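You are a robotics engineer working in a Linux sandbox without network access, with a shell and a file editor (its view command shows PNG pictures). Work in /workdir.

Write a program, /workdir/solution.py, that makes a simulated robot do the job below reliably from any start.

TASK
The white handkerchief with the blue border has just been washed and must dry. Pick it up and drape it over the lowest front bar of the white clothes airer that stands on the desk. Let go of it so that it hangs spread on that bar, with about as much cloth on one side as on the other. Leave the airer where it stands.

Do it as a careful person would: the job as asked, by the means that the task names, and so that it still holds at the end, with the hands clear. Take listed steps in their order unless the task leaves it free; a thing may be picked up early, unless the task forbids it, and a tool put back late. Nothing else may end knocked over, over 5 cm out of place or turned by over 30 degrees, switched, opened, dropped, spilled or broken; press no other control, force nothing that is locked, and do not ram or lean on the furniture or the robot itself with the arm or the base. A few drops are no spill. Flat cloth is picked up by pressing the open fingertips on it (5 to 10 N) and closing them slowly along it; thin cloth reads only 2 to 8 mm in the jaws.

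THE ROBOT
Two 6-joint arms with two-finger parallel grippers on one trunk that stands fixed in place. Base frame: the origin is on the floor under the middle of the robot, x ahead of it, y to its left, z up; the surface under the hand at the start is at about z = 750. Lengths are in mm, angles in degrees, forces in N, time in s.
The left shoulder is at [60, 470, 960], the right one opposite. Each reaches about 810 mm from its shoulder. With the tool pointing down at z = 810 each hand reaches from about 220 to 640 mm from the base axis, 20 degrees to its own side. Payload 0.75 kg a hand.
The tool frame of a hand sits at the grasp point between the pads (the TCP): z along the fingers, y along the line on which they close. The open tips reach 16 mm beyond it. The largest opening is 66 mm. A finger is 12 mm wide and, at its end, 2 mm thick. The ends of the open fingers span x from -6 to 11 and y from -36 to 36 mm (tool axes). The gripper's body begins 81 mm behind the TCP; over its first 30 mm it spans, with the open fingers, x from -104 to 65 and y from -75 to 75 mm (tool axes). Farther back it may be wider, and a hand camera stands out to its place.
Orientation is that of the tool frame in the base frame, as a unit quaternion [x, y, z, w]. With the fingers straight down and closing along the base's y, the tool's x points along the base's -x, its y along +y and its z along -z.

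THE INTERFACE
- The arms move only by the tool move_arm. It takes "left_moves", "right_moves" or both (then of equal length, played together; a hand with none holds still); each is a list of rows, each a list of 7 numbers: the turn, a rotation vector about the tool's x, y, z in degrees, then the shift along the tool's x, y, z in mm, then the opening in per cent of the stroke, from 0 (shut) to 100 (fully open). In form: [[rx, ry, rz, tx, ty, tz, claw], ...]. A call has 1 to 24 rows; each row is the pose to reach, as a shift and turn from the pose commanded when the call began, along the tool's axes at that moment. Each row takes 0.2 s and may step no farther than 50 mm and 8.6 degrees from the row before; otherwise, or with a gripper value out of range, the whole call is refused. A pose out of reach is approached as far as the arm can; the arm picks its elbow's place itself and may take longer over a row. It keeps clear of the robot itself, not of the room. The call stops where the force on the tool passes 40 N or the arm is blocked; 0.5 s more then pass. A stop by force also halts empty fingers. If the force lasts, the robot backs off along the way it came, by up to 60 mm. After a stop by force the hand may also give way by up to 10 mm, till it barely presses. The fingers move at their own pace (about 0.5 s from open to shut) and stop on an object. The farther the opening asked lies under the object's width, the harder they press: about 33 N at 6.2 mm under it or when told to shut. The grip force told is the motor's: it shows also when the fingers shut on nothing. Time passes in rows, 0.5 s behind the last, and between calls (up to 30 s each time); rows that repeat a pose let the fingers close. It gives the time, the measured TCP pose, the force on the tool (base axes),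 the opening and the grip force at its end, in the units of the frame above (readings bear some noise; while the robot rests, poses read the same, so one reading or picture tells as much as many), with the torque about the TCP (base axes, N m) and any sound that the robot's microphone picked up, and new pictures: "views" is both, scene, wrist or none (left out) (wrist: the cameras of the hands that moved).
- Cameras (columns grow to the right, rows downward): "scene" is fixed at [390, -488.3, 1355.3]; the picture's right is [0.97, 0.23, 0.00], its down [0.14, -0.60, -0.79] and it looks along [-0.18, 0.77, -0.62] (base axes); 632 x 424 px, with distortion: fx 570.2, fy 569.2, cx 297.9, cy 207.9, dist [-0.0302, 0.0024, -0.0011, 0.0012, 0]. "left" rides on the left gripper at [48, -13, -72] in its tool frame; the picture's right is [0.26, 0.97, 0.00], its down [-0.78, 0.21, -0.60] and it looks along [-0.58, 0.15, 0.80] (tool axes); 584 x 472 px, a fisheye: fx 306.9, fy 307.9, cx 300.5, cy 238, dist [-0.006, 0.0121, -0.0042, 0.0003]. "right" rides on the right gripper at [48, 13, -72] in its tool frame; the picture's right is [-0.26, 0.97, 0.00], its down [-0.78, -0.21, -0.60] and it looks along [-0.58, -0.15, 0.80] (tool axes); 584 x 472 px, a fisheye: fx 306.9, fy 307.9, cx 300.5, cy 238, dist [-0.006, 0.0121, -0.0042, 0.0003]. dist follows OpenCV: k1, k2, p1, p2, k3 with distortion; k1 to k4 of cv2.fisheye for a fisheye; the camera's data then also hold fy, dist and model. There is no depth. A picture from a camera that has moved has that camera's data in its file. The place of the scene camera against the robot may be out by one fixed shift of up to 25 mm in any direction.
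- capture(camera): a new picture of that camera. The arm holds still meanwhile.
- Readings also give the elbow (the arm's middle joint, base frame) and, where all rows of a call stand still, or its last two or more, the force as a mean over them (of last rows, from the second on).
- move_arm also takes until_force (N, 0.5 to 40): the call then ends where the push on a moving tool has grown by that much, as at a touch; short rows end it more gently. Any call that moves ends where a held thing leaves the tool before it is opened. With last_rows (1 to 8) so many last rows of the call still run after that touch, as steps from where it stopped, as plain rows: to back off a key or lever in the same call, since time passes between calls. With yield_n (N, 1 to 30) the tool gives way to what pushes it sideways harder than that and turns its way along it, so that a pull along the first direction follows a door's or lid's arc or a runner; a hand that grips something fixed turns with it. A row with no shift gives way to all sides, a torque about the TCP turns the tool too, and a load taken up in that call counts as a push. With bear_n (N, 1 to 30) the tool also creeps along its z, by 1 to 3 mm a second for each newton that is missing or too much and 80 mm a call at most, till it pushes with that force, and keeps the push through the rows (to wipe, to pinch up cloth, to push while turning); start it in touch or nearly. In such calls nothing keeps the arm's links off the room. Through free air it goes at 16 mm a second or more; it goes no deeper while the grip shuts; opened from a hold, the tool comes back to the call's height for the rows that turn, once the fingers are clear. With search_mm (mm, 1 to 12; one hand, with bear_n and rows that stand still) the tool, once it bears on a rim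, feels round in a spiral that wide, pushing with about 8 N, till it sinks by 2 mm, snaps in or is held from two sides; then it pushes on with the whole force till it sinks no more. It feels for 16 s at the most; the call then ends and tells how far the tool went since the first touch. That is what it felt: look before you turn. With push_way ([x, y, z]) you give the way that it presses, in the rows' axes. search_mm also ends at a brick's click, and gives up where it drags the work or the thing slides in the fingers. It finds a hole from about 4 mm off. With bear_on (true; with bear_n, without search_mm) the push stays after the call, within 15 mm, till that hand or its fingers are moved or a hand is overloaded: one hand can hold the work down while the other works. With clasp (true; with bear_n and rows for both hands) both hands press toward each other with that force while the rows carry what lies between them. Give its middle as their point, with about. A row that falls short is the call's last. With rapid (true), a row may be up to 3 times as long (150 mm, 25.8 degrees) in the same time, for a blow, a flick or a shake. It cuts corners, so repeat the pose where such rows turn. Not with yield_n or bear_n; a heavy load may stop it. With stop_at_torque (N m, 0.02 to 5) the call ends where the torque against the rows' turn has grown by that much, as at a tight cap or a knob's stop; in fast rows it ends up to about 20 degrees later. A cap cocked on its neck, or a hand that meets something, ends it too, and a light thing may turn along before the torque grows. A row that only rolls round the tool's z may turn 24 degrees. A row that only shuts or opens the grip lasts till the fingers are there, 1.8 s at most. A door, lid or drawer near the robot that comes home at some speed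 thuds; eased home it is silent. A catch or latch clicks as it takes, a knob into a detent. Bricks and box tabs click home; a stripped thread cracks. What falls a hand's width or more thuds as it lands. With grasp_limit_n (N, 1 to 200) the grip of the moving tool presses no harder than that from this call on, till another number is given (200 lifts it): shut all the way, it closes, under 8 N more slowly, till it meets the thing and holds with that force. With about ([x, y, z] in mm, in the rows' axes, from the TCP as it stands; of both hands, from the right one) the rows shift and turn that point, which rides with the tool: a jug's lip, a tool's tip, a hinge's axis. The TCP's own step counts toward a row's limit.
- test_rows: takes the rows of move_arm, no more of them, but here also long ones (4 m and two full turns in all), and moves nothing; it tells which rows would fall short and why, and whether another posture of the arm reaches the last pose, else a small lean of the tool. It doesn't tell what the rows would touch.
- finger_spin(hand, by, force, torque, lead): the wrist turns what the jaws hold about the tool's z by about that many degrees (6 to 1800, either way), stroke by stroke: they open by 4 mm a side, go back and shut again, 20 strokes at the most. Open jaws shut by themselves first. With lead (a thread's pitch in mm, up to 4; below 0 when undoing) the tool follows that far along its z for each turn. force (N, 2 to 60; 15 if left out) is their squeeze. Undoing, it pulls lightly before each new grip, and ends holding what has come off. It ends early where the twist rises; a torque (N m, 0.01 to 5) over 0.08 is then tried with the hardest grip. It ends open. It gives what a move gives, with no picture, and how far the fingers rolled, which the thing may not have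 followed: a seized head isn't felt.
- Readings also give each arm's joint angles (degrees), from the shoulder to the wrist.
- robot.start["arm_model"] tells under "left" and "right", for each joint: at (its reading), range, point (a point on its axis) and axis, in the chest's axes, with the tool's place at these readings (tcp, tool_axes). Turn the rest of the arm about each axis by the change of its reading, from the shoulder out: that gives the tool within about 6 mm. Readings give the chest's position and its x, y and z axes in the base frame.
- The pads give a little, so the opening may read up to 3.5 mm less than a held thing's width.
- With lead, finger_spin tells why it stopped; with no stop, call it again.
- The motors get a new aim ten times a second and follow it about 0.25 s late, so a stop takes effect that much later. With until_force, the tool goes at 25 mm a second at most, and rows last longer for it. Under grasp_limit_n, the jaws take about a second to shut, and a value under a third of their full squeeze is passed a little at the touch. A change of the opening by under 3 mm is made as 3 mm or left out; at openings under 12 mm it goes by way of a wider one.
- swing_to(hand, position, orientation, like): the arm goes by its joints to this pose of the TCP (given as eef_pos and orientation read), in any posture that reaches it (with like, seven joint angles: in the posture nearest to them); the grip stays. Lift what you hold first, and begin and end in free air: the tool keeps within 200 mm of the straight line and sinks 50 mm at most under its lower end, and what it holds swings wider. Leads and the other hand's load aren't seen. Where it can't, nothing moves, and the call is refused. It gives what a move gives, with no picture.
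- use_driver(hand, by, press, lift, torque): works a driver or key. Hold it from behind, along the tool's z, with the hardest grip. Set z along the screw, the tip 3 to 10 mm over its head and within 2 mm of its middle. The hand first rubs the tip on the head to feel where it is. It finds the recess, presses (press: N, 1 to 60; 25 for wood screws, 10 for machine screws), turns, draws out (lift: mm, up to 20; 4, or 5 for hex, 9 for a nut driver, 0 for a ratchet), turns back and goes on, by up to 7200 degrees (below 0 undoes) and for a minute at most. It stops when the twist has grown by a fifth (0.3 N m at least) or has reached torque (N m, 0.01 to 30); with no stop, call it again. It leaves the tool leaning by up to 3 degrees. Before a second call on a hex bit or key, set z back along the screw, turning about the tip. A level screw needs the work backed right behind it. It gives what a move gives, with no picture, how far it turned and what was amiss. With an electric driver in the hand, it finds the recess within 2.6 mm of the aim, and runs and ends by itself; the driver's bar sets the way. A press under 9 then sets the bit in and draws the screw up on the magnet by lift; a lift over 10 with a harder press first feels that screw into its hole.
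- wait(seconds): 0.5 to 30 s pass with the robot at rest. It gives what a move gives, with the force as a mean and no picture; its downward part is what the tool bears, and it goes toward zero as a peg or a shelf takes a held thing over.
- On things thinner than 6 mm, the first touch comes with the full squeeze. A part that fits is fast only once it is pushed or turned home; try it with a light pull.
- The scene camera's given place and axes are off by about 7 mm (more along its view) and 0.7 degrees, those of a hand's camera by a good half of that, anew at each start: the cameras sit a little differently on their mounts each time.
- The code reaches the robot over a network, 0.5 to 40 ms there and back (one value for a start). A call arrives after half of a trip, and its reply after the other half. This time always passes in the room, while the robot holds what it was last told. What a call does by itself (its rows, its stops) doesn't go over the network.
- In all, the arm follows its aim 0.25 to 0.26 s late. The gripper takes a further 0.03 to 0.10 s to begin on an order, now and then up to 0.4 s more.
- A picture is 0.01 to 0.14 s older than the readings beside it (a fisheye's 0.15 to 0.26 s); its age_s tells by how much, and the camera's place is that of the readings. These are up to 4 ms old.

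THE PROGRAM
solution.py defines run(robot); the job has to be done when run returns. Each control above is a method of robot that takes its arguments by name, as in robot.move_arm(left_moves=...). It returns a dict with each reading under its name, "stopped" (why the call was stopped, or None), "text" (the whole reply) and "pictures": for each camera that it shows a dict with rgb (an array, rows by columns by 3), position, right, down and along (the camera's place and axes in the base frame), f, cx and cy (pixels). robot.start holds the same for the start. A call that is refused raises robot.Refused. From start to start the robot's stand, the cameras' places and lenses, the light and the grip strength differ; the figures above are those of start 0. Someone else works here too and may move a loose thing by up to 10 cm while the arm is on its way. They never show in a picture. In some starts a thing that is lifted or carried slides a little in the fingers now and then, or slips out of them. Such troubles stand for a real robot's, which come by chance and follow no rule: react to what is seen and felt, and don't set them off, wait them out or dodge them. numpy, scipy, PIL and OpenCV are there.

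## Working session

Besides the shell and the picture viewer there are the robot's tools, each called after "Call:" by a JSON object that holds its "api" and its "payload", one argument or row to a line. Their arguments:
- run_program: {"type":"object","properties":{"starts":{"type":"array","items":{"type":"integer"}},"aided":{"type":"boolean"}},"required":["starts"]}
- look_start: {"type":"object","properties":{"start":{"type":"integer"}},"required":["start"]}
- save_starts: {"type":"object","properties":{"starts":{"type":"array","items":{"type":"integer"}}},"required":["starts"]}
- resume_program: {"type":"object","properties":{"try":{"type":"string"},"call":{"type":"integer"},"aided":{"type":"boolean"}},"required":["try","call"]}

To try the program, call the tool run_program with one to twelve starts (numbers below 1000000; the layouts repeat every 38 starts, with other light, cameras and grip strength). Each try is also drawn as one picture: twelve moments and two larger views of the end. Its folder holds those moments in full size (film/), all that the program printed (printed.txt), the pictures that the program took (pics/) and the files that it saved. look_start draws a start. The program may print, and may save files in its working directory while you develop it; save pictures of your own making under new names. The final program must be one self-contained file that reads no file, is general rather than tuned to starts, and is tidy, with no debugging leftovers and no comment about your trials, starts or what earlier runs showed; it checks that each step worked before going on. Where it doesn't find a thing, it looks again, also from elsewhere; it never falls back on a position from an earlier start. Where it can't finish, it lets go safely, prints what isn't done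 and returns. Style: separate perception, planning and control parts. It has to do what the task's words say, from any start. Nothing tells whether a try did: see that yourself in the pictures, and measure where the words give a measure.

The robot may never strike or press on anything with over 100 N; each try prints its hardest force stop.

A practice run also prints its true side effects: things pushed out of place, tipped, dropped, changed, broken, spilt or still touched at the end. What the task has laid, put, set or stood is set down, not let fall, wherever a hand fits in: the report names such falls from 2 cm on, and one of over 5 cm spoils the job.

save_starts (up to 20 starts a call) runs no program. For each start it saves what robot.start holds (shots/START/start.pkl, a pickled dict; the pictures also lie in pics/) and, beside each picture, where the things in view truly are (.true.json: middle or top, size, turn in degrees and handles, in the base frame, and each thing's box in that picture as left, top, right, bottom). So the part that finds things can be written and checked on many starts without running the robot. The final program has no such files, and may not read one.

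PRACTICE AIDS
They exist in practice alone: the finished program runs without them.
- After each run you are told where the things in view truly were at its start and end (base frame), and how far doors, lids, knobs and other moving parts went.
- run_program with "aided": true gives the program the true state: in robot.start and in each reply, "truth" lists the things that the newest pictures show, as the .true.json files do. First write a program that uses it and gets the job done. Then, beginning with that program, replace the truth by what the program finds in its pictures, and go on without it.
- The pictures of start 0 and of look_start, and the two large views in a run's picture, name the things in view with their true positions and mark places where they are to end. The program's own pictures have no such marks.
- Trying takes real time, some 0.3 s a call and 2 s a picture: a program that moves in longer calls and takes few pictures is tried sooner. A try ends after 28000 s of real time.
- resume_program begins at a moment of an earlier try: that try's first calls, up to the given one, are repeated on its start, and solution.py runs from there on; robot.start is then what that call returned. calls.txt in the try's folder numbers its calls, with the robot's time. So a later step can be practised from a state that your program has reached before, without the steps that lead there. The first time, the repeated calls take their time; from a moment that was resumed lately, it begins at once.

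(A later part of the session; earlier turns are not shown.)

View /workdir/tmp/m1.png

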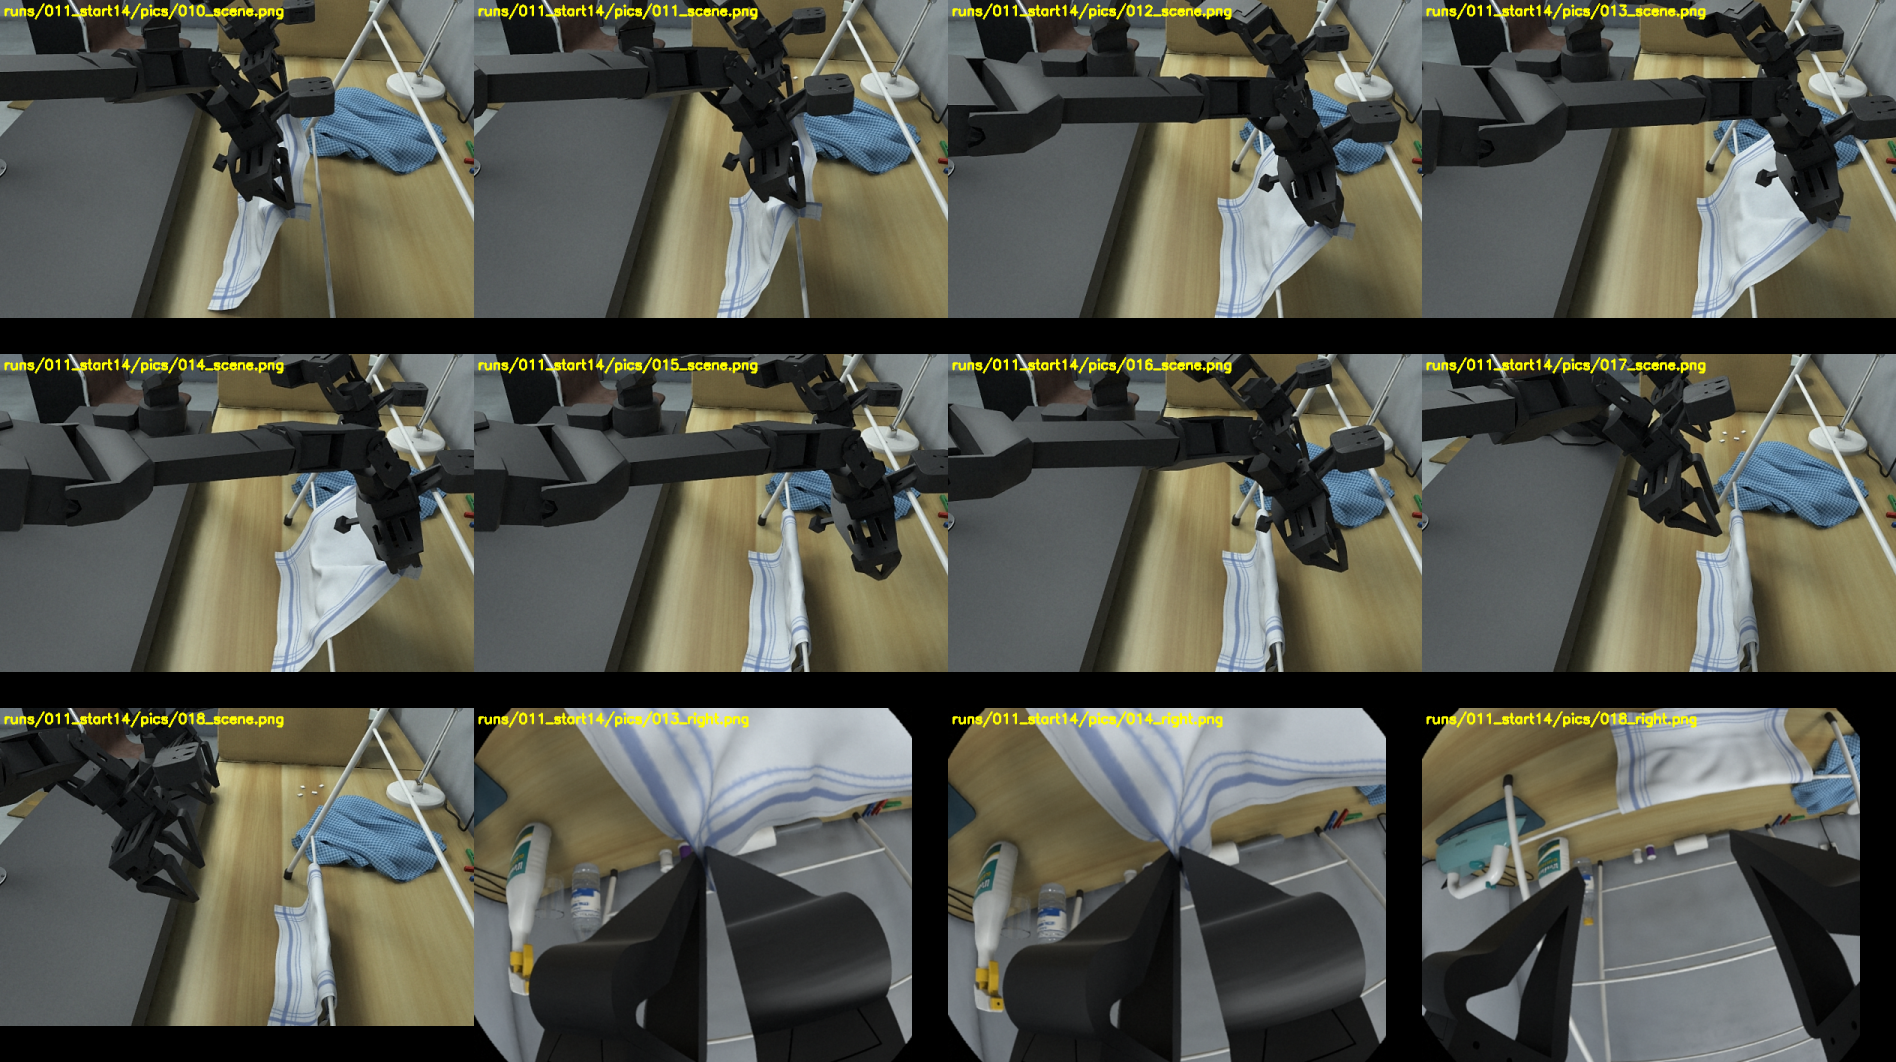

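```bash
cd /workdir && ls && cat lib0.py && echo ------- && cat head.py && echo ------- && cat solution.py
```

```text
calib.py
geo.py
head.py
joints.py
lib0.py
mont.py
pics
rods.py
runs
shots
solution.py
start0
tmp
tri.py
import numpy as np, pickle
from scipy.spatial.transform import Rotation as Rot
HANDS=("left","right"); LOG=open("log.txt","w")
def ori(tilt=0,yaw=0,roll=0):
    down=Rot.from_quat([0,1,0,0])
    return Rot.from_euler('z',yaw,degrees=True)*Rot.from_euler('y',-tilt,degrees=True)*down*Rot.from_euler('z',roll,degrees=True)
class Arms:
    def __init__(s,robot):
        s.r=robot; s.last=robot.start
        s.p={h:np.array(robot.start[h+'_eef_pos'],float) for h in HANDS}
        s.R={h:Rot.from_quat(robot.start[h+'_orientation']) for h in HANDS}
        s.g={h:100 if robot.start[h+'_grip_width']>60 else 0 for h in HANDS}
        s.log=[]
    def show(s,tag=''):
        for h in HANDS:
            R=Rot.from_quat(s.last[h+'_orientation'])
            print(file=LOG,*(tag,h,'t',s.last['time'],'cmd',s.p[h].round(),'err',(np.array(s.last[h+'_eef_pos'])-s.p[h]).round(1),'rerr',np.degrees((R*s.R[h].inv()).as_rotvec()).round(1),'F',s.last[h+'_force'],'w',s.last[h+'_grip_width'],'q',np.round(s.last[h+'_joint angles']).astype(int).tolist(),s.last["stopped"] or ""),flush=True)
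    def go(s,tg,step=30,turn=6,hold=0,tag='',**kw):
        n=1
        for h,(p,R,g) in tg.items():
            n=max(n,int(np.ceil(np.linalg.norm(np.array(p)-s.p[h])/step)),int(np.ceil(np.degrees((s.R[h].inv()*R).magnitude())/turn)))
        path={h:[(s.p[h]+(np.array(p)-s.p[h])*k/n, s.R[h]*Rot.from_rotvec((s.R[h].inv()*R).as_rotvec()*k/n), s.g[h]+(g-s.g[h])*k/n) for k in list(range(1,n+1))+[n]*hold] for h,(p,R,g) in tg.items()}
        return s.path(path,tag,**kw)
    def path(s,path,tag='',**kw):
        n=len(next(iter(path.values())))
        views=kw.pop('views',None)
        for a in range(0,n,24):
            args={}
            for h,P in path.items():
                args[h+'_moves']=[[*map(float,np.degrees((s.R[h].inv()*R).as_rotvec())),*map(float,s.R[h].inv().apply(p-s.p[h])),float(g)] for p,R,g in P[a:a+24]]
            if views and a+24>=n: args['views']=views
            s.last=s.r.move_arm(**args,**kw)
            for h,P in path.items(): s.p[h],s.R[h],s.g[h]=P[a:a+24][-1]
            if s.last['stopped']: break
        s.show(tag)
        return s.last
-------
import numpy as np, pickle
from scipy.spatial.transform import Rotation as Rot
HANDS=("left","right"); LOG=open("log.txt","w")
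def ori(tilt=0,yaw=0,roll=0):
    down=Rot.from_quat([0,1,0,0])
    return Rot.from_euler('z',yaw,degrees=True)*Rot.from_euler('y',-tilt,degrees=True)*down*Rot.from_euler('z',roll,degrees=True)
class Arms:
    def __init__(s,robot):
        s.r=robot; s.last=robot.start
        s.p={h:np.array(robot.start[h+'_eef_pos'],float) for h in HANDS}
        s.R={h:Rot.from_quat(robot.start[h+'_orientation']) for h in HANDS}
        s.g={h:100 if robot.start[h+'_grip_width']>60 else 0 for h in HANDS}
        s.log=[]
    def show(s,tag=''):
        for h in HANDS:
            R=Rot.from_quat(s.last[h+'_orientation'])
            print(file=LOG,*(tag,h,'t',s.last['time'],'cmd',s.p[h].round(),'err',(np.array(s.last[h+'_eef_pos'])-s.p[h]).round(1),'rerr',np.degrees((R*s.R[h].inv()).as_rotvec()).round(1),'F',s.last[h+'_force'],'w',s.last[h+'_grip_width'],'q',np.round(s.last[h+'_joint angles']).astype(int).tolist(),s.last["stopped"] or ""),flush=True)
    def go(s,tg,step=30,turn=6,hold=0,tag='',**kw):
        n=1
        for h,(p,R,g) in tg.items():
            n=max(n,int(np.ceil(np.linalg.norm(np.array(p)-s.p[h])/step)),int(np.ceil(np.degrees((s.R[h].inv()*R).magnitude())/turn)))
        path={h:[(s.p[h]+(np.array(p)-s.p[h])*k/n, s.R[h]*Rot.from_rotvec((s.R[h].inv()*R).as_rotvec()*k/n), s.g[h]+(g-s.g[h])*k/n) for k in list(range(1,n+1))+[n]*hold] for h,(p,R,g) in tg.items()}
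        return s.path(path,tag,**kw)
    def path(s,path,tag='',**kw):
        n=len(next(iter(path.values())))
        views=kw.pop('views',None)
        for a in range(0,n,24):
            args={}
            for h,P in path.items():
                args[h+'_moves']=[[*map(float,np.degrees((s.R[h].inv()*R).as_rotvec())),*map(float,s.R[h].inv().apply(p-s.p[h])),float(g)] for p,R,g in P[a:a+24]]
            if views and a+24>=n: args['views']=views
            s.last=s.r.move_arm(**args,**kw)
            for h,P in path.items(): s.p[h],s.R[h],s.g[h]=P[a:a+24][-1]
            if s.last['stopped']: break
        s.show(tag)
        return s.last
def cloth(r):
    for t in r.get('truth',[]):
        if 'handk' in t['name']: return t
def pc(r):
    c=cloth(r)
    if c: print('   cloth',c['centre'],c['own_corners'],c['top_z'],c['lies_open'],file=LOG,flush=True)
FIX={'left':Rot.from_rotvec(np.radians([0.9,1.5,-1.8])),'right':Rot.from_rotvec(np.radians([2.0,1.5,-1.2]))}
def O(h,t): return FIX[h]*ori(t)
z=ori(35).apply([0,0,1])
P={'left':np.array([402,88,769.]),'right':np.array([413,-162,769.])}
bx,bz=445,872; yc=-70; W=244
Y={'left':yc+W/2,'right':yc-W/2}
def arc(a0,a1,t0,t1,n,L):
    return {h:[(np.array([bx+L*np.sin(np.radians(p)),Y[h],bz+L*np.cos(np.radians(p))])-16*ori(t).apply([0,0,1])-(np.array([8,0,-5]) if h=='right' else 0),O(h,t),0) for p,t in zip(np.linspace(a0,a1,n),np.linspace(t0,t1,n))] for h in HANDS}
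def resumed(robot):
    a=Arms(robot)
    for h in HANDS: a.p[h]=P[h]-z*170; a.R[h]=O(h,35); a.g[h]=0
    return a
-------
import numpy as np, pickle
from scipy.spatial.transform import Rotation as Rot
HANDS=("left","right"); LOG=open("log.txt","w")
def ori(tilt=0,yaw=0,roll=0):
    down=Rot.from_quat([0,1,0,0])
    return Rot.from_euler('z',yaw,degrees=True)*Rot.from_euler('y',-tilt,degrees=True)*down*Rot.from_euler('z',roll,degrees=True)
class Arms:
    def __init__(s,robot):
        s.r=robot; s.last=robot.start
        s.p={h:np.array(robot.start[h+'_eef_pos'],float) for h in HANDS}
        s.R={h:Rot.from_quat(robot.start[h+'_orientation']) for h in HANDS}
        s.g={h:100 if robot.start[h+'_grip_width']>60 else 0 for h in HANDS}
        s.log=[]
    def show(s,tag=''):
        for h in HANDS:
            R=Rot.from_quat(s.last[h+'_orientation'])
            print(file=LOG,*(tag,h,'t',s.last['time'],'cmd',s.p[h].round(),'err',(np.array(s.last[h+'_eef_pos'])-s.p[h]).round(1),'rerr',np.degrees((R*s.R[h].inv()).as_rotvec()).round(1),'F',s.last[h+'_force'],'w',s.last[h+'_grip_width'],'q',np.round(s.last[h+'_joint angles']).astype(int).tolist(),s.last["stopped"] or ""),flush=True)
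    def go(s,tg,step=30,turn=6,hold=0,tag='',**kw):
        n=1
        for h,(p,R,g) in tg.items():
            n=max(n,int(np.ceil(np.linalg.norm(np.array(p)-s.p[h])/step)),int(np.ceil(np.degrees((s.R[h].inv()*R).magnitude())/turn)))
        path={h:[(s.p[h]+(np.array(p)-s.p[h])*k/n, s.R[h]*Rot.from_rotvec((s.R[h].inv()*R).as_rotvec()*k/n), s.g[h]+(g-s.g[h])*k/n) for k in list(range(1,n+1))+[n]*hold] for h,(p,R,g) in tg.items()}
        return s.path(path,tag,**kw)
    def path(s,path,tag='',**kw):
        n=len(next(iter(path.values())))
        views=kw.pop('views',None)
        for a in range(0,n,24):
            args={}
            for h,P in path.items():
                args[h+'_moves']=[[*map(float,np.degrees((s.R[h].inv()*R).as_rotvec())),*map(float,s.R[h].inv().apply(p-s.p[h])),float(g)] for p,R,g in P[a:a+24]]
            if views and a+24>=n: args['views']=views
            s.last=s.r.move_arm(**args,**kw)
            for h,P in path.items(): s.p[h],s.R[h],s.g[h]=P[a:a+24][-1]
            if s.last['stopped']: break
        s.show(tag)
        return s.last
def cloth(r):
    for t in r.get('truth',[]):
        if 'handk' in t['name']: return t
def pc(r):
    c=cloth(r)
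    if c: print('   cloth',c['centre'],c['own_corners'],c['top_z'],c['lies_open'],file=LOG,flush=True)
FIX={'left':Rot.from_rotvec(np.radians([0.9,1.5,-1.8])),'right':Rot.from_rotvec(np.radians([2.0,1.5,-1.2]))}
def O(h,t): return FIX[h]*ori(t)
z=ori(35).apply([0,0,1])
P={'left':np.array([402,88,769.]),'right':np.array([413,-162,769.])}
bx,bz=445,872; yc=-70; W=244
Y={'left':yc+W/2,'right':yc-W/2}
def arc(a0,a1,t0,t1,n,L):
    return {h:[(np.array([bx+L*np.sin(np.radians(p)),Y[h],bz+L*np.cos(np.radians(p))])-16*ori(t).apply([0,0,1])-(np.array([8,0,-5]) if h=='right' else 0),O(h,t),0) for p,t in zip(np.linspace(a0,a1,n),np.linspace(t0,t1,n))] for h in HANDS}
def resumed(robot):
    a=Arms(robot)
    for h in HANDS: a.p[h]=P[h]-z*170; a.R[h]=O(h,35); a.g[h]=0
    return a
def run(robot):
    a=resumed(robot)
    r=a.go({h:([380,Y[h],1010],O(h,35),0) for h in HANDS},step=15,views='both',tag='lift');pc(r)
    L=112
    r=a.go({h:v[0] for h,v in arc(0,0,35,35,1,L).items()},step=10,views='scene');pc(r)
    r=a.path(arc(5,45,35,35,9,L),views='scene',tag='arc');pc(r)
    r=a.path(arc(50,90,35,25,9,L),views='both',tag='arc');pc(r)
    r=a.path(arc(94,115,25,15,7,L),views='both',tag='arc');pc(r)
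    r=a.go({h:(a.p[h],a.R[h],60) for h in HANDS},hold=4,views='both',tag='open');pc(r)
    r=a.go({h:([520,Y[h],935],O(h,35),60) for h in HANDS},step=12,views='scene',tag='away');pc(r)
    r=a.go({h:([400,Y[h],1000],O(h,35),60) for h in HANDS},step=15,views='both',tag='away');pc(r)
    r=a.go({h:([280,Y[h],1000],O(h,30),100) for h in HANDS},step=20,views='both',tag='away');pc(r)
```

```bash
cd /workdir && cat geo.py && echo ------- && cat rods.py && echo ------- && cat calib.py && echo ------ && cat joints.py && ls runs
```

```text
import numpy as np, cv2, pickle, json
def load(s): return pickle.load(open(f'shots/{s}/start.pkl','rb'))
def truth(s):
    th={}
    for c in ['scene','left','right']:
        for t in json.load(open(f'shots/{s}/pics/000_{c}.true.json'))['things']: th[t['name']]=t
    return th
def offs(s): return np.array(truth(s)['white handkerchief']['centre'])-np.array([292,1,750.])
def loadpic(path):
    p=json.load(open(path.replace('.png','.json')))
    for k in ['position','right','down','along','dist']: p[k]=np.array(p[k],float)
    p['rgb']=cv2.imread(path)[:,:,::-1].copy()
    return p
def Rm(p): return np.array([p['right'],p['down'],p['along']])
def K(p): return np.array([[p['f'],0,p['cx']],[0,p['fy'],p['cy']],[0,0,1]])
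def project(p,X):
    X=np.atleast_2d(X).astype(float); c=(X-p['position'])@Rm(p).T
    d=p['dist']
    if p['model']=='fisheye':
        r=np.hypot(c[:,0],c[:,1])+1e-9; th=np.arctan2(r,c[:,2])
        td=th*(1+d[0]*th**2+d[1]*th**4+d[2]*th**6+d[3]*th**8)
        x=c[:,0]/r*td;y=c[:,1]/r*td
    else:
        z=np.where(c[:,2]>1,c[:,2],np.nan)
        a=c[:,0]/z;b=c[:,1]/z;r2=a*a+b*b
        r2=np.where(r2<1.5,r2,np.nan)
        k=1+d[0]*r2+d[1]*r2**2+d[4]*r2**3
        x=a*k+2*d[2]*a*b+d[3]*(r2+2*a*a); y=b*k+d[2]*(r2+2*b*b)+2*d[3]*a*b
    return np.c_[x*p['f']+p['cx'],y*p['fy']+p['cy']]
def rays(p,uv):
    uv=np.atleast_2d(uv).astype(float)
    if p['model']=='fisheye':
        x=(uv[:,0]-p['cx'])/p['f'];y=(uv[:,1]-p['cy'])/p['fy'];td=np.hypot(x,y)+1e-9;th=td.copy();d=p['dist']
        for _ in range(8): th=td/(1+d[0]*th**2+d[1]*th**4+d[2]*th**6+d[3]*th**8)
        c=np.c_[x/td*np.sin(th),y/td*np.sin(th),np.cos(th)]
    else:
        n=cv2.undistortPoints(uv.reshape(-1,1,2),K(p),p['dist']).reshape(-1,2)
        c=np.c_[n,np.ones(len(n))];c/=np.linalg.norm(c,axis=1,keepdims=True)
    return c@Rm(p)
def onplane(p,uv,z):
    r=rays(p,uv); t=(z-p['position'][2])/r[:,2]
    return p['position']+r*t[:,None]
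def airer(off):
    L=[]
    for y in (230,-370):
        L.append(((405.5,y,755),(857,y,2039))); L.append(((884.5,y,755),(433,y,2039)))
    for z in (880,1110,1340):
        d=(z-755)*.3516
        L.append(((405.5+d,230,z),(405.5+d,-370,z)));L.append(((884.5-d,230,z),(884.5-d,-370,z)))
    return [(np.array(a)+off,np.array(b)+off) for a,b in L]
CORN=np.array([[142.0, 143.0, 721.0], [147.0, -157.0, 742.0], [451.0, -142.0, 751.0], [428.0, 168.0, 751.0]])
def overlay(p,off):
    im=p['rgb'][:,:,::-1].copy()
    for a,b in airer(off):
        uv=project(p,np.linspace(a,b,80))
        for u in uv:
            if np.isfinite(u).all() and abs(u).max()<2000: cv2.circle(im,tuple(int(round(v)) for v in u),1,(0,0,255),-1)
    for u in project(p,CORN+off):
        if np.isfinite(u).all(): cv2.drawMarker(im,tuple(int(round(v)) for v in u),(0,255,0),cv2.MARKER_CROSS,12)
    return im
def rectify(p,x0=150,x1=800,y0=-550,y1=450,s=1.5,z=750):
    xs=np.arange(x1,x0,-s); ys=np.arange(y1,y0,-s)
    X,Y=np.meshgrid(xs,ys,indexing='ij')
    uv=project(p,np.c_[X.ravel(),Y.ravel(),np.full(X.size,z)]).astype(np.float32).reshape(*X.shape,2)
    return cv2.remap(p['rgb'][:,:,::-1],uv[...,0],uv[...,1],cv2.INTER_LINEAR)
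def unwrap(p,a0=-100,a1=70,da=0.25,T=1.6,dt=0.008):
    al=np.radians(np.arange(a1,a0,-da)); t=np.arange(T,-T,-dt)
    A,Tt=np.meshgrid(al,t,indexing='ij')
    D=np.stack([np.cos(A),Tt,np.sin(A)],-1).reshape(-1,3)
    uv=project(p,p['position']+100*D).astype(np.float32).reshape(*A.shape,2)
    return cv2.remap(p['rgb'][:,:,::-1],uv[...,0],uv[...,1],cv2.INTER_LINEAR)
-------
from geo import *
from scipy import ndimage
def unit(v): v=np.asarray(v,float); return v/np.linalg.norm(v,axis=-1,keepdims=True)
def usable(p):
    """pixels that show the room rather than fingers or the lens' rim"""
    g=cv2.GaussianBlur(p['rgb'].max(2),(0,0),1.2)
    ref=np.percentile(g,85)
    return ndimage.binary_erosion(g>0.42*ref,iterations=1)
def find_rods(p,axis,span=(-100,60),max_slope=0.3,reach=1.5,halfw=(1,2,3,5,8,12),min_len=0.2,dbg=None):
    axis=unit(axis); e1=unit(np.array([1.,0,0])-axis*axis[0]); e2=np.cross(e1,axis)
    da=np.radians(0.2); dt=0.01
    al=np.arange(np.radians(span[0]),np.radians(span[1]),da); t=np.arange(-reach,reach,dt)
    A,T=np.meshgrid(al,t,indexing='ij')
    D=np.cos(A)[...,None]*e1+np.sin(A)[...,None]*e2+T[...,None]*axis
    uv=project(p,p['position']+D.reshape(-1,3)).astype(np.float32).reshape(*A.shape,2)
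    white=cv2.GaussianBlur(p['rgb'].min(2).astype(np.float32),(0,0),0.6)
    I=np.log(cv2.remap(white,uv[...,0],uv[...,1],cv2.INTER_LINEAR)+10)
    ok=cv2.remap(usable(p).astype(np.uint8),uv[...,0],uv[...,1],cv2.INTER_NEAREST)
    best=np.zeros(I.shape,np.float32); bw=np.zeros(I.shape)
    for w in halfw:
        s=max(1,w//3)
        core=cv2.blur(I,(1,2*w+1)); side=cv2.blur(I,(1,2*s+1)); k=w+s+2
        r=np.minimum(core-np.roll(side,k,0),core-np.roll(side,-k,0))
        sym=core-0.5*(np.roll(side,k,0)+np.roll(side,-k,0))
        r=np.where(r>0.05,0.5*(r+sym),0)
        r*=cv2.erode(ok,np.ones((2*(k+s)+1,1),np.uint8))
        bw=np.where(r>best,w,bw); best=np.maximum(best,r)
    peak=(best>0.1)&(best>=cv2.dilate(best,np.ones((9,1),np.uint8)))
    i,j=np.nonzero(peak); a=al[i]; tt=t[j]; wt=np.minimum(best[i,j],0.3)/0.3; ww=bw[i,j]
    rods=[]; free=np.ones(len(a),bool)
    slopes=np.arange(-max_slope,max_slope,0.003)
    for _ in range(10):
        top=(0,0,0)
        for k in slopes:
            b=np.round((a[free]-np.arcsin(np.clip(k*tt[free],-1,1)))/da).astype(int)+2000
            h=np.convolve(np.bincount(b,wt[free],4000),[.5,1,1,1,.5],'same'); m=h.argmax()
            if h[m]>top[0]: top=(h[m],k,(m-2000)*da)
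        if top[0]*dt<min_len*0.5: break
        sel=free&(abs(a-np.arcsin(np.clip(top[1]*tt,-1,1))-top[2])<2.5*da)
        dirs=unit(D[i,j])
        for _ in range(3):
            n=np.linalg.svd(dirs[sel]*wt[sel,None],full_matrices=False)[2][2]
            err=abs(dirs@n)*np.hypot(1,tt)
            sel=free&(err<da*(1.5+0.15*ww))
        if sel.sum()*dt>=min_len:
            rods.append(dict(normal=n,rays=dirs[sel],angle=np.degrees(top[2]),slope=top[1],score=wt[sel].sum()*dt,width=(2*np.median(ww[sel])+1)*da,t=tt[sel]))
        free&=err>da*(4+np.median(ww[sel]))
    if dbg is not None:
        im=cv2.remap(p['rgb'][:,:,::-1],uv[...,0],uv[...,1],cv2.INTER_LINEAR).copy(); im[ok==0]//=3; im[peak]=(255,0,255); dbg.append(im[::-1,::-1])
    return rods
def draw(p,rods,im=None,col=(0,0,255)):
    if im is None: im=p['rgb'][:,:,::-1].copy()
    for k,r in enumerate(rods):
        uv=project(p,p['position']+r['rays'])
        for u in uv: cv2.circle(im,tuple(int(round(v)) for v in u),1,col,-1)
        cv2.putText(im,'%.0f/%.2f/%.1f'%(r['angle'],r['score'],np.degrees(r['width'])),tuple(int(v) for v in uv[len(uv)//2]),0,.45,(0,255,0),1)
    return im
if __name__=='__main__':
    from mont import mont; import time,sys
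    log=pickle.load(open(f'runs/009_start{sys.argv[1]}/log.pkl','rb')); ims=[]
    t0=time.time()
    for k in (1,2,3,4,5,8):
        for h in ('left','right'):
            p=log[k]['pictures'][h]
            im=draw(p,find_rods(p,[0,1,0]))
            im=draw(p,find_rods(p,[0,0,1],span=(-80,80),max_slope=.5,reach=2),im,(255,0,0))
            ims.append(im)
    print(time.time()-t0)
    mont(ims,4,'tmp/m1.png',0.8)
-------
from rods import *
from scipy.spatial.transform import Rotation as Rot
from scipy.optimize import least_squares
DIM=np.array([239.5,0.3516,300,873,1105,1337,1570,1800,2039.])
def model(off,dim=DIM):
    c=np.array([645,-70,0])+off; hx,sl,hy=dim[:3]; L=[]
    for s in (-1,1):
        X=lambda z:c[0]+s*(hx-sl*(z-755))
        for y in (-hy,hy): L.append((1,np.array([X(755),c[1]+y,755]),np.array([X(2039),c[1]+y,2039])))
        for z in dim[3:]: L.append((0,np.array([X(z),c[1]-hy,z]),np.array([X(z),c[1]+hy,z])))
    return np.array([l[0] for l in L]),np.array([l[1] for l in L]),np.array([l[2] for l in L])
def points(p):
    out=[]
    sm=cv2.GaussianBlur(p['rgb'],(0,0),0.6).astype(float)
    for kind,rs in enumerate((find_rods(p,[0,1,0]),find_rods(p,[0,0,1],span=(-80,80),max_slope=.5,reach=2))):
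        for r in rs:
            uv=project(p,p['position']+r['rays']).round().astype(int).clip(0,[583,471]); c=np.median(sm[uv[:,1],uv[:,0]],0)
            if (c.max()-c.min())/c.max()>0.22: continue
            d=r['rays'][::3]; d=d[d[:,2]/np.hypot(d[:,0],d[:,1])>-1.5]
            out+= [np.r_[kind,v] for v in d]
    return np.array(out)
def resid(P,o,E,M,assoc=None):
    kind,A,B=M; d=P[:,1:]@E.T; a=unit(A-o); b=unit(B-o); n=unit(np.cross(a,b))
    r=d@n.T
    if assoc is not None: return r[np.arange(len(P)),assoc]
    ins=(d@np.cross(n,a).T>-0.03)&(d@np.cross(b,n).T>-0.03)&(P[:,:1]==kind[None])
    r=np.where(ins,r,9); k=abs(r).argmin(1)
    return r[np.arange(len(P)),k],k
def fit(P,pos,M,x0=None):
    if x0 is None:
        g=np.radians(np.arange(-7,7.1,1.75)); G=np.array(np.meshgrid(g,g,g)).reshape(3,-1).T
        c=[np.minimum(abs(resid(P[::3],pos,E,M)[0]),.025).mean() for E in Rot.from_rotvec(G).as_matrix()]
        starts=[np.r_[G[k],0,0,0] for k in np.argsort(c)[:6]]
    else: starts=[x0]
    best=None
    for x in starts:
        for thr in (.04,.025,.012,.008):
            r,k=resid(P,pos+x[3:],Rot.from_rotvec(x[:3]).as_matrix(),M); s=abs(r)<thr
            f=lambda x:np.r_[resid(P[s],pos+x[3:],Rot.from_rotvec(x[:3]).as_matrix(),M,k[s])/.006,x[3:]/8,x[:3]/.07]
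            x=least_squares(f,x,x_scale=[.01]*3+[3]*3,loss='soft_l1',max_nfev=10).x
        r,k=resid(P,pos+x[3:],Rot.from_rotvec(x[:3]).as_matrix(),M); c=np.minimum(abs(r),.01).sum()/.01+0.5*(x[3:]**2).sum()/64
        if best is None or c<best[0]: best=(c,x,abs(r)<.008,k,r)
    return best
if __name__=='__main__':
    data=[]
    for s in (0,1,2,3,4,5,7,14):
        log=pickle.load(open(f'runs/009_start{s}/log.pkl','rb')); off=offs(s)
        for h in ('left','right'):
            for k in range(2,9):
                p=log[k]['pictures'][h]; P=points(p); c,x,ins,a,r=fit(P,p['position'],model(off))
                data.append(dict(s=s,h=h,k=k,P=P,x=x,pos=p['position'],off=off,tcp=np.array(log[k][h+'_eef_pos'])))
    dim=DIM.copy()
    from scipy.sparse import lil_matrix
    for it in range(3):
        for d in data: _,d['x'],d['in'],d['a'],d['r']=fit(d['P'],d['pos'],model(d['off'],dim),d['x'])
        def blocks(v):
            for i,d in enumerate(data):
                x=v[9+6*i:15+6*i]
                yield np.r_[resid(d['P'][d['in']],d['pos']+x[3:],Rot.from_rotvec(x[:3]).as_matrix(),model(d['off'],v[:9]),d['a'][d['in']])/.006,x[3:]/8,x[:3]/.07]
        v=np.r_[dim,np.concatenate([d['x'] for d in data])]; ns=[len(b) for b in blocks(v)]
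        S=lil_matrix((sum(ns),len(v))); o=0
        for i,n in enumerate(ns): S[o:o+n,:9]=1; S[o:o+n,9+6*i:15+6*i]=1; o+=n
        v=least_squares(lambda v:np.concatenate(list(blocks(v))),v,jac_sparsity=S,x_scale='jac',loss='soft_l1',max_nfev=15).x
        dim=v[:9]; print(dim.round(3))
        for i,d in enumerate(data): d['x']=v[9+6*i:15+6*i]
    pickle.dump((dim,data),open('tmp/calib.pkl','wb'))
    for s in (0,1,2,3,4,14):
        for h in ('left','right'):
            D=[d for d in data if d['s']==s and d['h']==h]
            print(s,h[0],'rot',' | '.join('%4.1f %4.1f %4.1f'%tuple(np.degrees(d['x'][:3])) for d in D))
            print(s,h[0],'tcp',' | '.join('%4.0f %4.0f %4.0f'%tuple(d['x'][3:]+np.cross(d['x'][:3],d['tcp']-d['pos'])) for d in D))
------
from calib import *
dim,data=pickle.load(open('tmp/calib.pkl','rb'))
def axes(m,q,chest):
    R=np.eye(3); t=np.zeros(3); out=[]
    for at,pt,ax,a in zip(m['at'],m['point'],m['axis'],q):
        ax=np.array(ax); pt=np.array(pt)
        if not ax.any(): continue
        out.append((R@ax,R@pt+t+chest))
        Q=Rot.from_rotvec(unit(ax)*np.radians(a-at)).as_matrix(); t=t+R@(pt-Q@pt); R=R@Q
    return out,R@np.array(m['tcp'])+t+chest
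np.set_printoptions(linewidth=200,suppress=True)
for s in (0,1,2,3,4,5,7,14):
    log=pickle.load(open(f'runs/009_start{s}/log.pkl','rb'))
    for h in ('left','right'):
        D=[d for d in data if d['s']==s and d['h']==h and d['k'] not in (5,6)]; A=[];b=[]
        for d in D:
            r=log[d['k']]; ax,tcp=axes(log[0]['arm_model'][h],r[h+'_joint angles'],np.array(r['chest position']))
            Rt=Rot.from_quat(r[h+'_orientation']).as_matrix()
            J=np.array([np.r_[a,np.cross(a,d['pos']-p)] for a,p in ax]).T
            J=np.c_[J,np.r_[Rt,np.zeros((3,3))],np.r_[np.zeros((3,3)),Rt]]
            W=np.r_[[1/.004]*3,[1/2.]*3]; A.append(J*W[:,None]); b.append(d['x']*W)
        pr=np.diag(1/np.r_[np.radians([1,1,1,3,3,3,.3,.3,.3]),2,2,2])
        x=np.linalg.lstsq(np.vstack(A+[pr]),np.r_[np.concatenate(b),np.zeros(12)],rcond=None)[0]
        res=((np.concatenate(b)-np.vstack(A)@x).reshape(-1,6)/W)
        print(s,h[0],'dq',np.degrees(x[:9]).round(1),x[9:].round(1),'res rms',np.degrees(res[:,:3].std(0)).round(2),np.sqrt((res[:,3:]**2).mean(0)).round(1))
002_start1
004_start13
005_start36
006_start14
007_start14
008_start14
009_start0
009_start1
009_start14
009_start2
009_start3
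009_start4
009_start5
009_start7
010_start14
011_start14
```

```bash
cd /workdir && ls runs/011_start14 runs/011_start14/film runs/010_start14 && cat runs/011_start14/log.txt && cat runs/010_start14/calls.txt | cut -c1-200 && cat shots/14/pics/000_scene.true.json | head -c 3000
```

```text
runs/010_start14:
calls.txt
film
film.png
log.txt
pics
printed.txt
solution.py

runs/011_start14:
calls.txt
film
film.png
log.txt
pics
printed.txt
solution.py

runs/011_start14/film:
00_0s.png
01_7s.png
02_15s.png
03_22s.png
04_24s.png
05_26s.png
06_30s.png
07_31s.png
08_34s.png
09_36s.png
10_38s.png
11_38s.png
lift left t 21.8 cmd [ 380.   52. 1010.] err [-6.  -1.9  3.9] rerr [-1.   0.  -0.5] F [-8.6, 14.1, -4.7] w 1.8 q [64, 21, 0, 76, -31, 68, 70] 
lift right t 21.8 cmd [ 380. -192. 1010.] err [ -3.1   4.1 -12.2] rerr [-1.1  0.7  0.6] F [0.8, 5.7, -9.2] w 1.8 q [53, 1, 0, 107, -32, 55, 69] 
   cloth [345.0, -68.0, 881.0] [[300.0, 95.0, 752.0], [271.0, -204.0, 752.0], [410.0, -200.0, 964.0], [401.0, 65.0, 985.0]] 1008.0 0.36
 left t 23.6 cmd [436.  52. 997.] err [-7.6 -2.2  2.5] rerr [-0.7  0.2 -0.5] F [-12.0, 13.1, -3.4] w 1.8 q [58, 28, 0, 68, -30, 67, 64] 
 right t 23.6 cmd [ 428. -192. 1002.] err [-4.9  2.1  2.4] rerr [ 0.3 -0.1  0.5] F [-9.8, -5.8, -2.2] w 1.8 q [48, 5, 0, 101, -30, 53, 63] 
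   cloth [395.0, -76.0, 877.0] [[337.0, 76.0, 752.0], [327.0, -223.0, 752.0], [456.0, -201.0, 971.0], [455.0, 64.0, 971.0]] 996.0 0.37
arc left t 25.9 cmd [515.  52. 964.] err [-8.  -4.9 11.6] rerr [-1.2 -0.3 -0.4] F [-16.4, 15.6, 0.9] w 1.8 q [51, 39, 0, 53, -27, 66, 55] 
arc right t 25.9 cmd [ 507. -192.  969.] err [-3.   2.3  7.1] rerr [ 0.3 -0.4  0.2] F [-14.3, -9.0, 1.4] w 1.8 q [40, 17, 0, 90, -27, 48, 55] 
   cloth [451.0, -76.0, 859.0] [[367.0, 76.0, 755.0], [366.0, -223.0, 753.0], [536.0, -201.0, 943.0], [533.0, 61.0, 948.0]] 970.0 0.5
arc left t 27.7 cmd [550.  52. 887.] err [-18.6 -17.6  94.9] rerr [ -3.8 -10.2  -1.9] F [21.2, -24.4, 11.5] w 1.8 q [49, 46, 0, 41, -24, 69, 50] stopped in row 6 (right hand): the force on the tool passed its limit at 40 N (the readings are from after the stop); the commanded pose is now the measured one
arc right t 27.7 cmd [ 542. -192.  892.] err [-9.6 11.9 90.9] rerr [  2.9 -10.9   0.7] F [15.0, 10.9, 7.6] w 1.8 q [37, 21, 0, 83, -23, 47, 50] stopped in row 6 (right hand): the force on the tool passed its limit at 40 N (the readings are from after the stop); the commanded pose is now the measured one
   cloth [464.0, -76.0, 864.0] [[378.0, 79.0, 752.0], [369.0, -222.0, 753.0], [565.0, -189.0, 948.0], [559.0, 47.0, 952.0]] 975.0 0.55
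arc left t 29.6 cmd [542.  52. 840.] err [-17.2 -27.8 141.6] rerr [ -6.8 -13.7  -1.6] F [-26.7, 21.5, 11.1] w 1.8 q [48, 51, 0, 29, -16, 77, 46] 
arc right t 29.6 cmd [ 534. -192.  845.] err [ -4.4  20.4 137.4] rerr [  6.  -15.6   1.3] F [-28.0, -12.8, 19.3] w 1.8 q [36, 22, 0, 79, -13, 51, 42] 
   cloth [461.0, -76.0, 862.0] [[378.0, 79.0, 752.0], [371.0, -222.0, 753.0], [558.0, -176.0, 946.0], [548.0, 35.0, 950.0]] 974.0 0.5
open left t 31.4 cmd [542.  52. 840.] err [-17.3 -28.2 141.7] rerr [ -7.1 -13.6  -1.6] F [-20.9, 15.7, 13.2] w 39.9 q [48, 51, 0, 29, -16, 77, 46] 
open right t 31.4 cmd [ 534. -192.  845.] err [ -3.6  20.3 137.1] rerr [  5.8 -15.4   1.2] F [-26.8, -13.7, 19.2] w 39.9 q [36, 22, 0, 79, -13, 51, 42] 
   cloth [440.0, -76.0, 804.0] [[377.0, 81.0, 755.0], [367.0, -218.0, 752.0], [444.0, -217.0, 763.0], [457.0, 72.0, 765.0]] 878.0 0.29
away left t 33.8 cmd [520.  52. 935.] err [-26.5 -13.8  72.1] rerr [-2.3 -8.8 -1.2] F [17.1, -23.8, 4.0] w 39.9 q [55, 34, 0, 60, -36, 61, 63] 
away right t 33.8 cmd [ 520. -192.  935.] err [-19.2   9.8  73.4] rerr [ 2.1 -9.5  0.6] F [14.5, 11.7, 0.3] w 39.9 q [42, 13, 0, 94, -37, 44, 65] 
   cloth [440.0, -76.0, 804.0] [[377.0, 81.0, 755.0], [367.0, -218.0, 752.0], [443.0, -217.0, 764.0], [454.0, 73.0, 765.0]] 878.0 0.28
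away left t 36.3 cmd [ 400.   52. 1000.] err [-35.6  -9.2  57.6] rerr [-2.7 -9.7 -1.5] F [10.2, -19.3, 2.7] w 39.9 q [68, 18, 0, 77, -41, 68, 75] 
away right t 36.3 cmd [ 400. -192. 1000.] err [-29.5   6.4  56.1] rerr [  2.2 -10.3   0.7] F [9.8, 11.8, 2.1] w 39.9 q [58, -6, 0, 108, -42, 56, 77] 
   cloth [440.0, -76.0, 804.0] [[377.0, 81.0, 755.0], [367.0, -218.0, 752.0], [443.0, -217.0, 764.0], [454.0, 73.0, 765.0]] 878.0 0.28
away left t 38.2 cmd [ 280.   52. 1000.] err [-35.6  -7.8  39.3] rerr [ -2.8 -10.6  -1.5] F [4.1, -16.8, 0.6] w 66.1 q [82, 12, 0, 87, -40, 75, 88] 
away right t 38.2 cmd [ 280. -192. 1000.] err [-27.8   5.   37.7] rerr [  2.1 -11.2   0.8] F [4.3, 13.3, 1.3] w 66.1 q [77, -13, 0, 118, -41, 67, 92] 
   cloth [440.0, -76.0, 804.0] [[377.0, 81.0, 755.0], [367.0, -218.0, 752.0], [443.0, -217.0, 764.0], [454.0, 73.0, 765.0]] 878.0 0.28
1 2.0 s move_arm
2 4.3 s move_arm
3 7.4 s move_arm
4 15.4 s move_arm
5 17.1 s move_arm
6 19.5 s move_arm
7 22.8 s move_arm
8 24.9 s move_arm
9 28.2 s move_arm
10 32.8 s move_arm
11 37.4 s move_arm
12 40.3 s move_arm
13 42.1 s move_arm
14 45.1 s move_arm
15 47.2 s move_arm
{"time_s": 0.0, "things": [{"name": "white handkerchief", "centre": [292.0, -49.0, 750.0], "corners": [[451.0, -192.0, 751.0], [428.0, 118.0, 751.0], [142.0, 93.0, 721.0], [147.0, -207.0, 742.0]], "top_z": 760.0, "own_corners": [[142.0, 93.0, 721.0], [147.0, -207.0, 742.0], [451.0, -192.0, 751.0], [428.0, 118.0, 751.0]], "lies_open": 0.93, "box": [196, 249, 426, 418]}]}
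```

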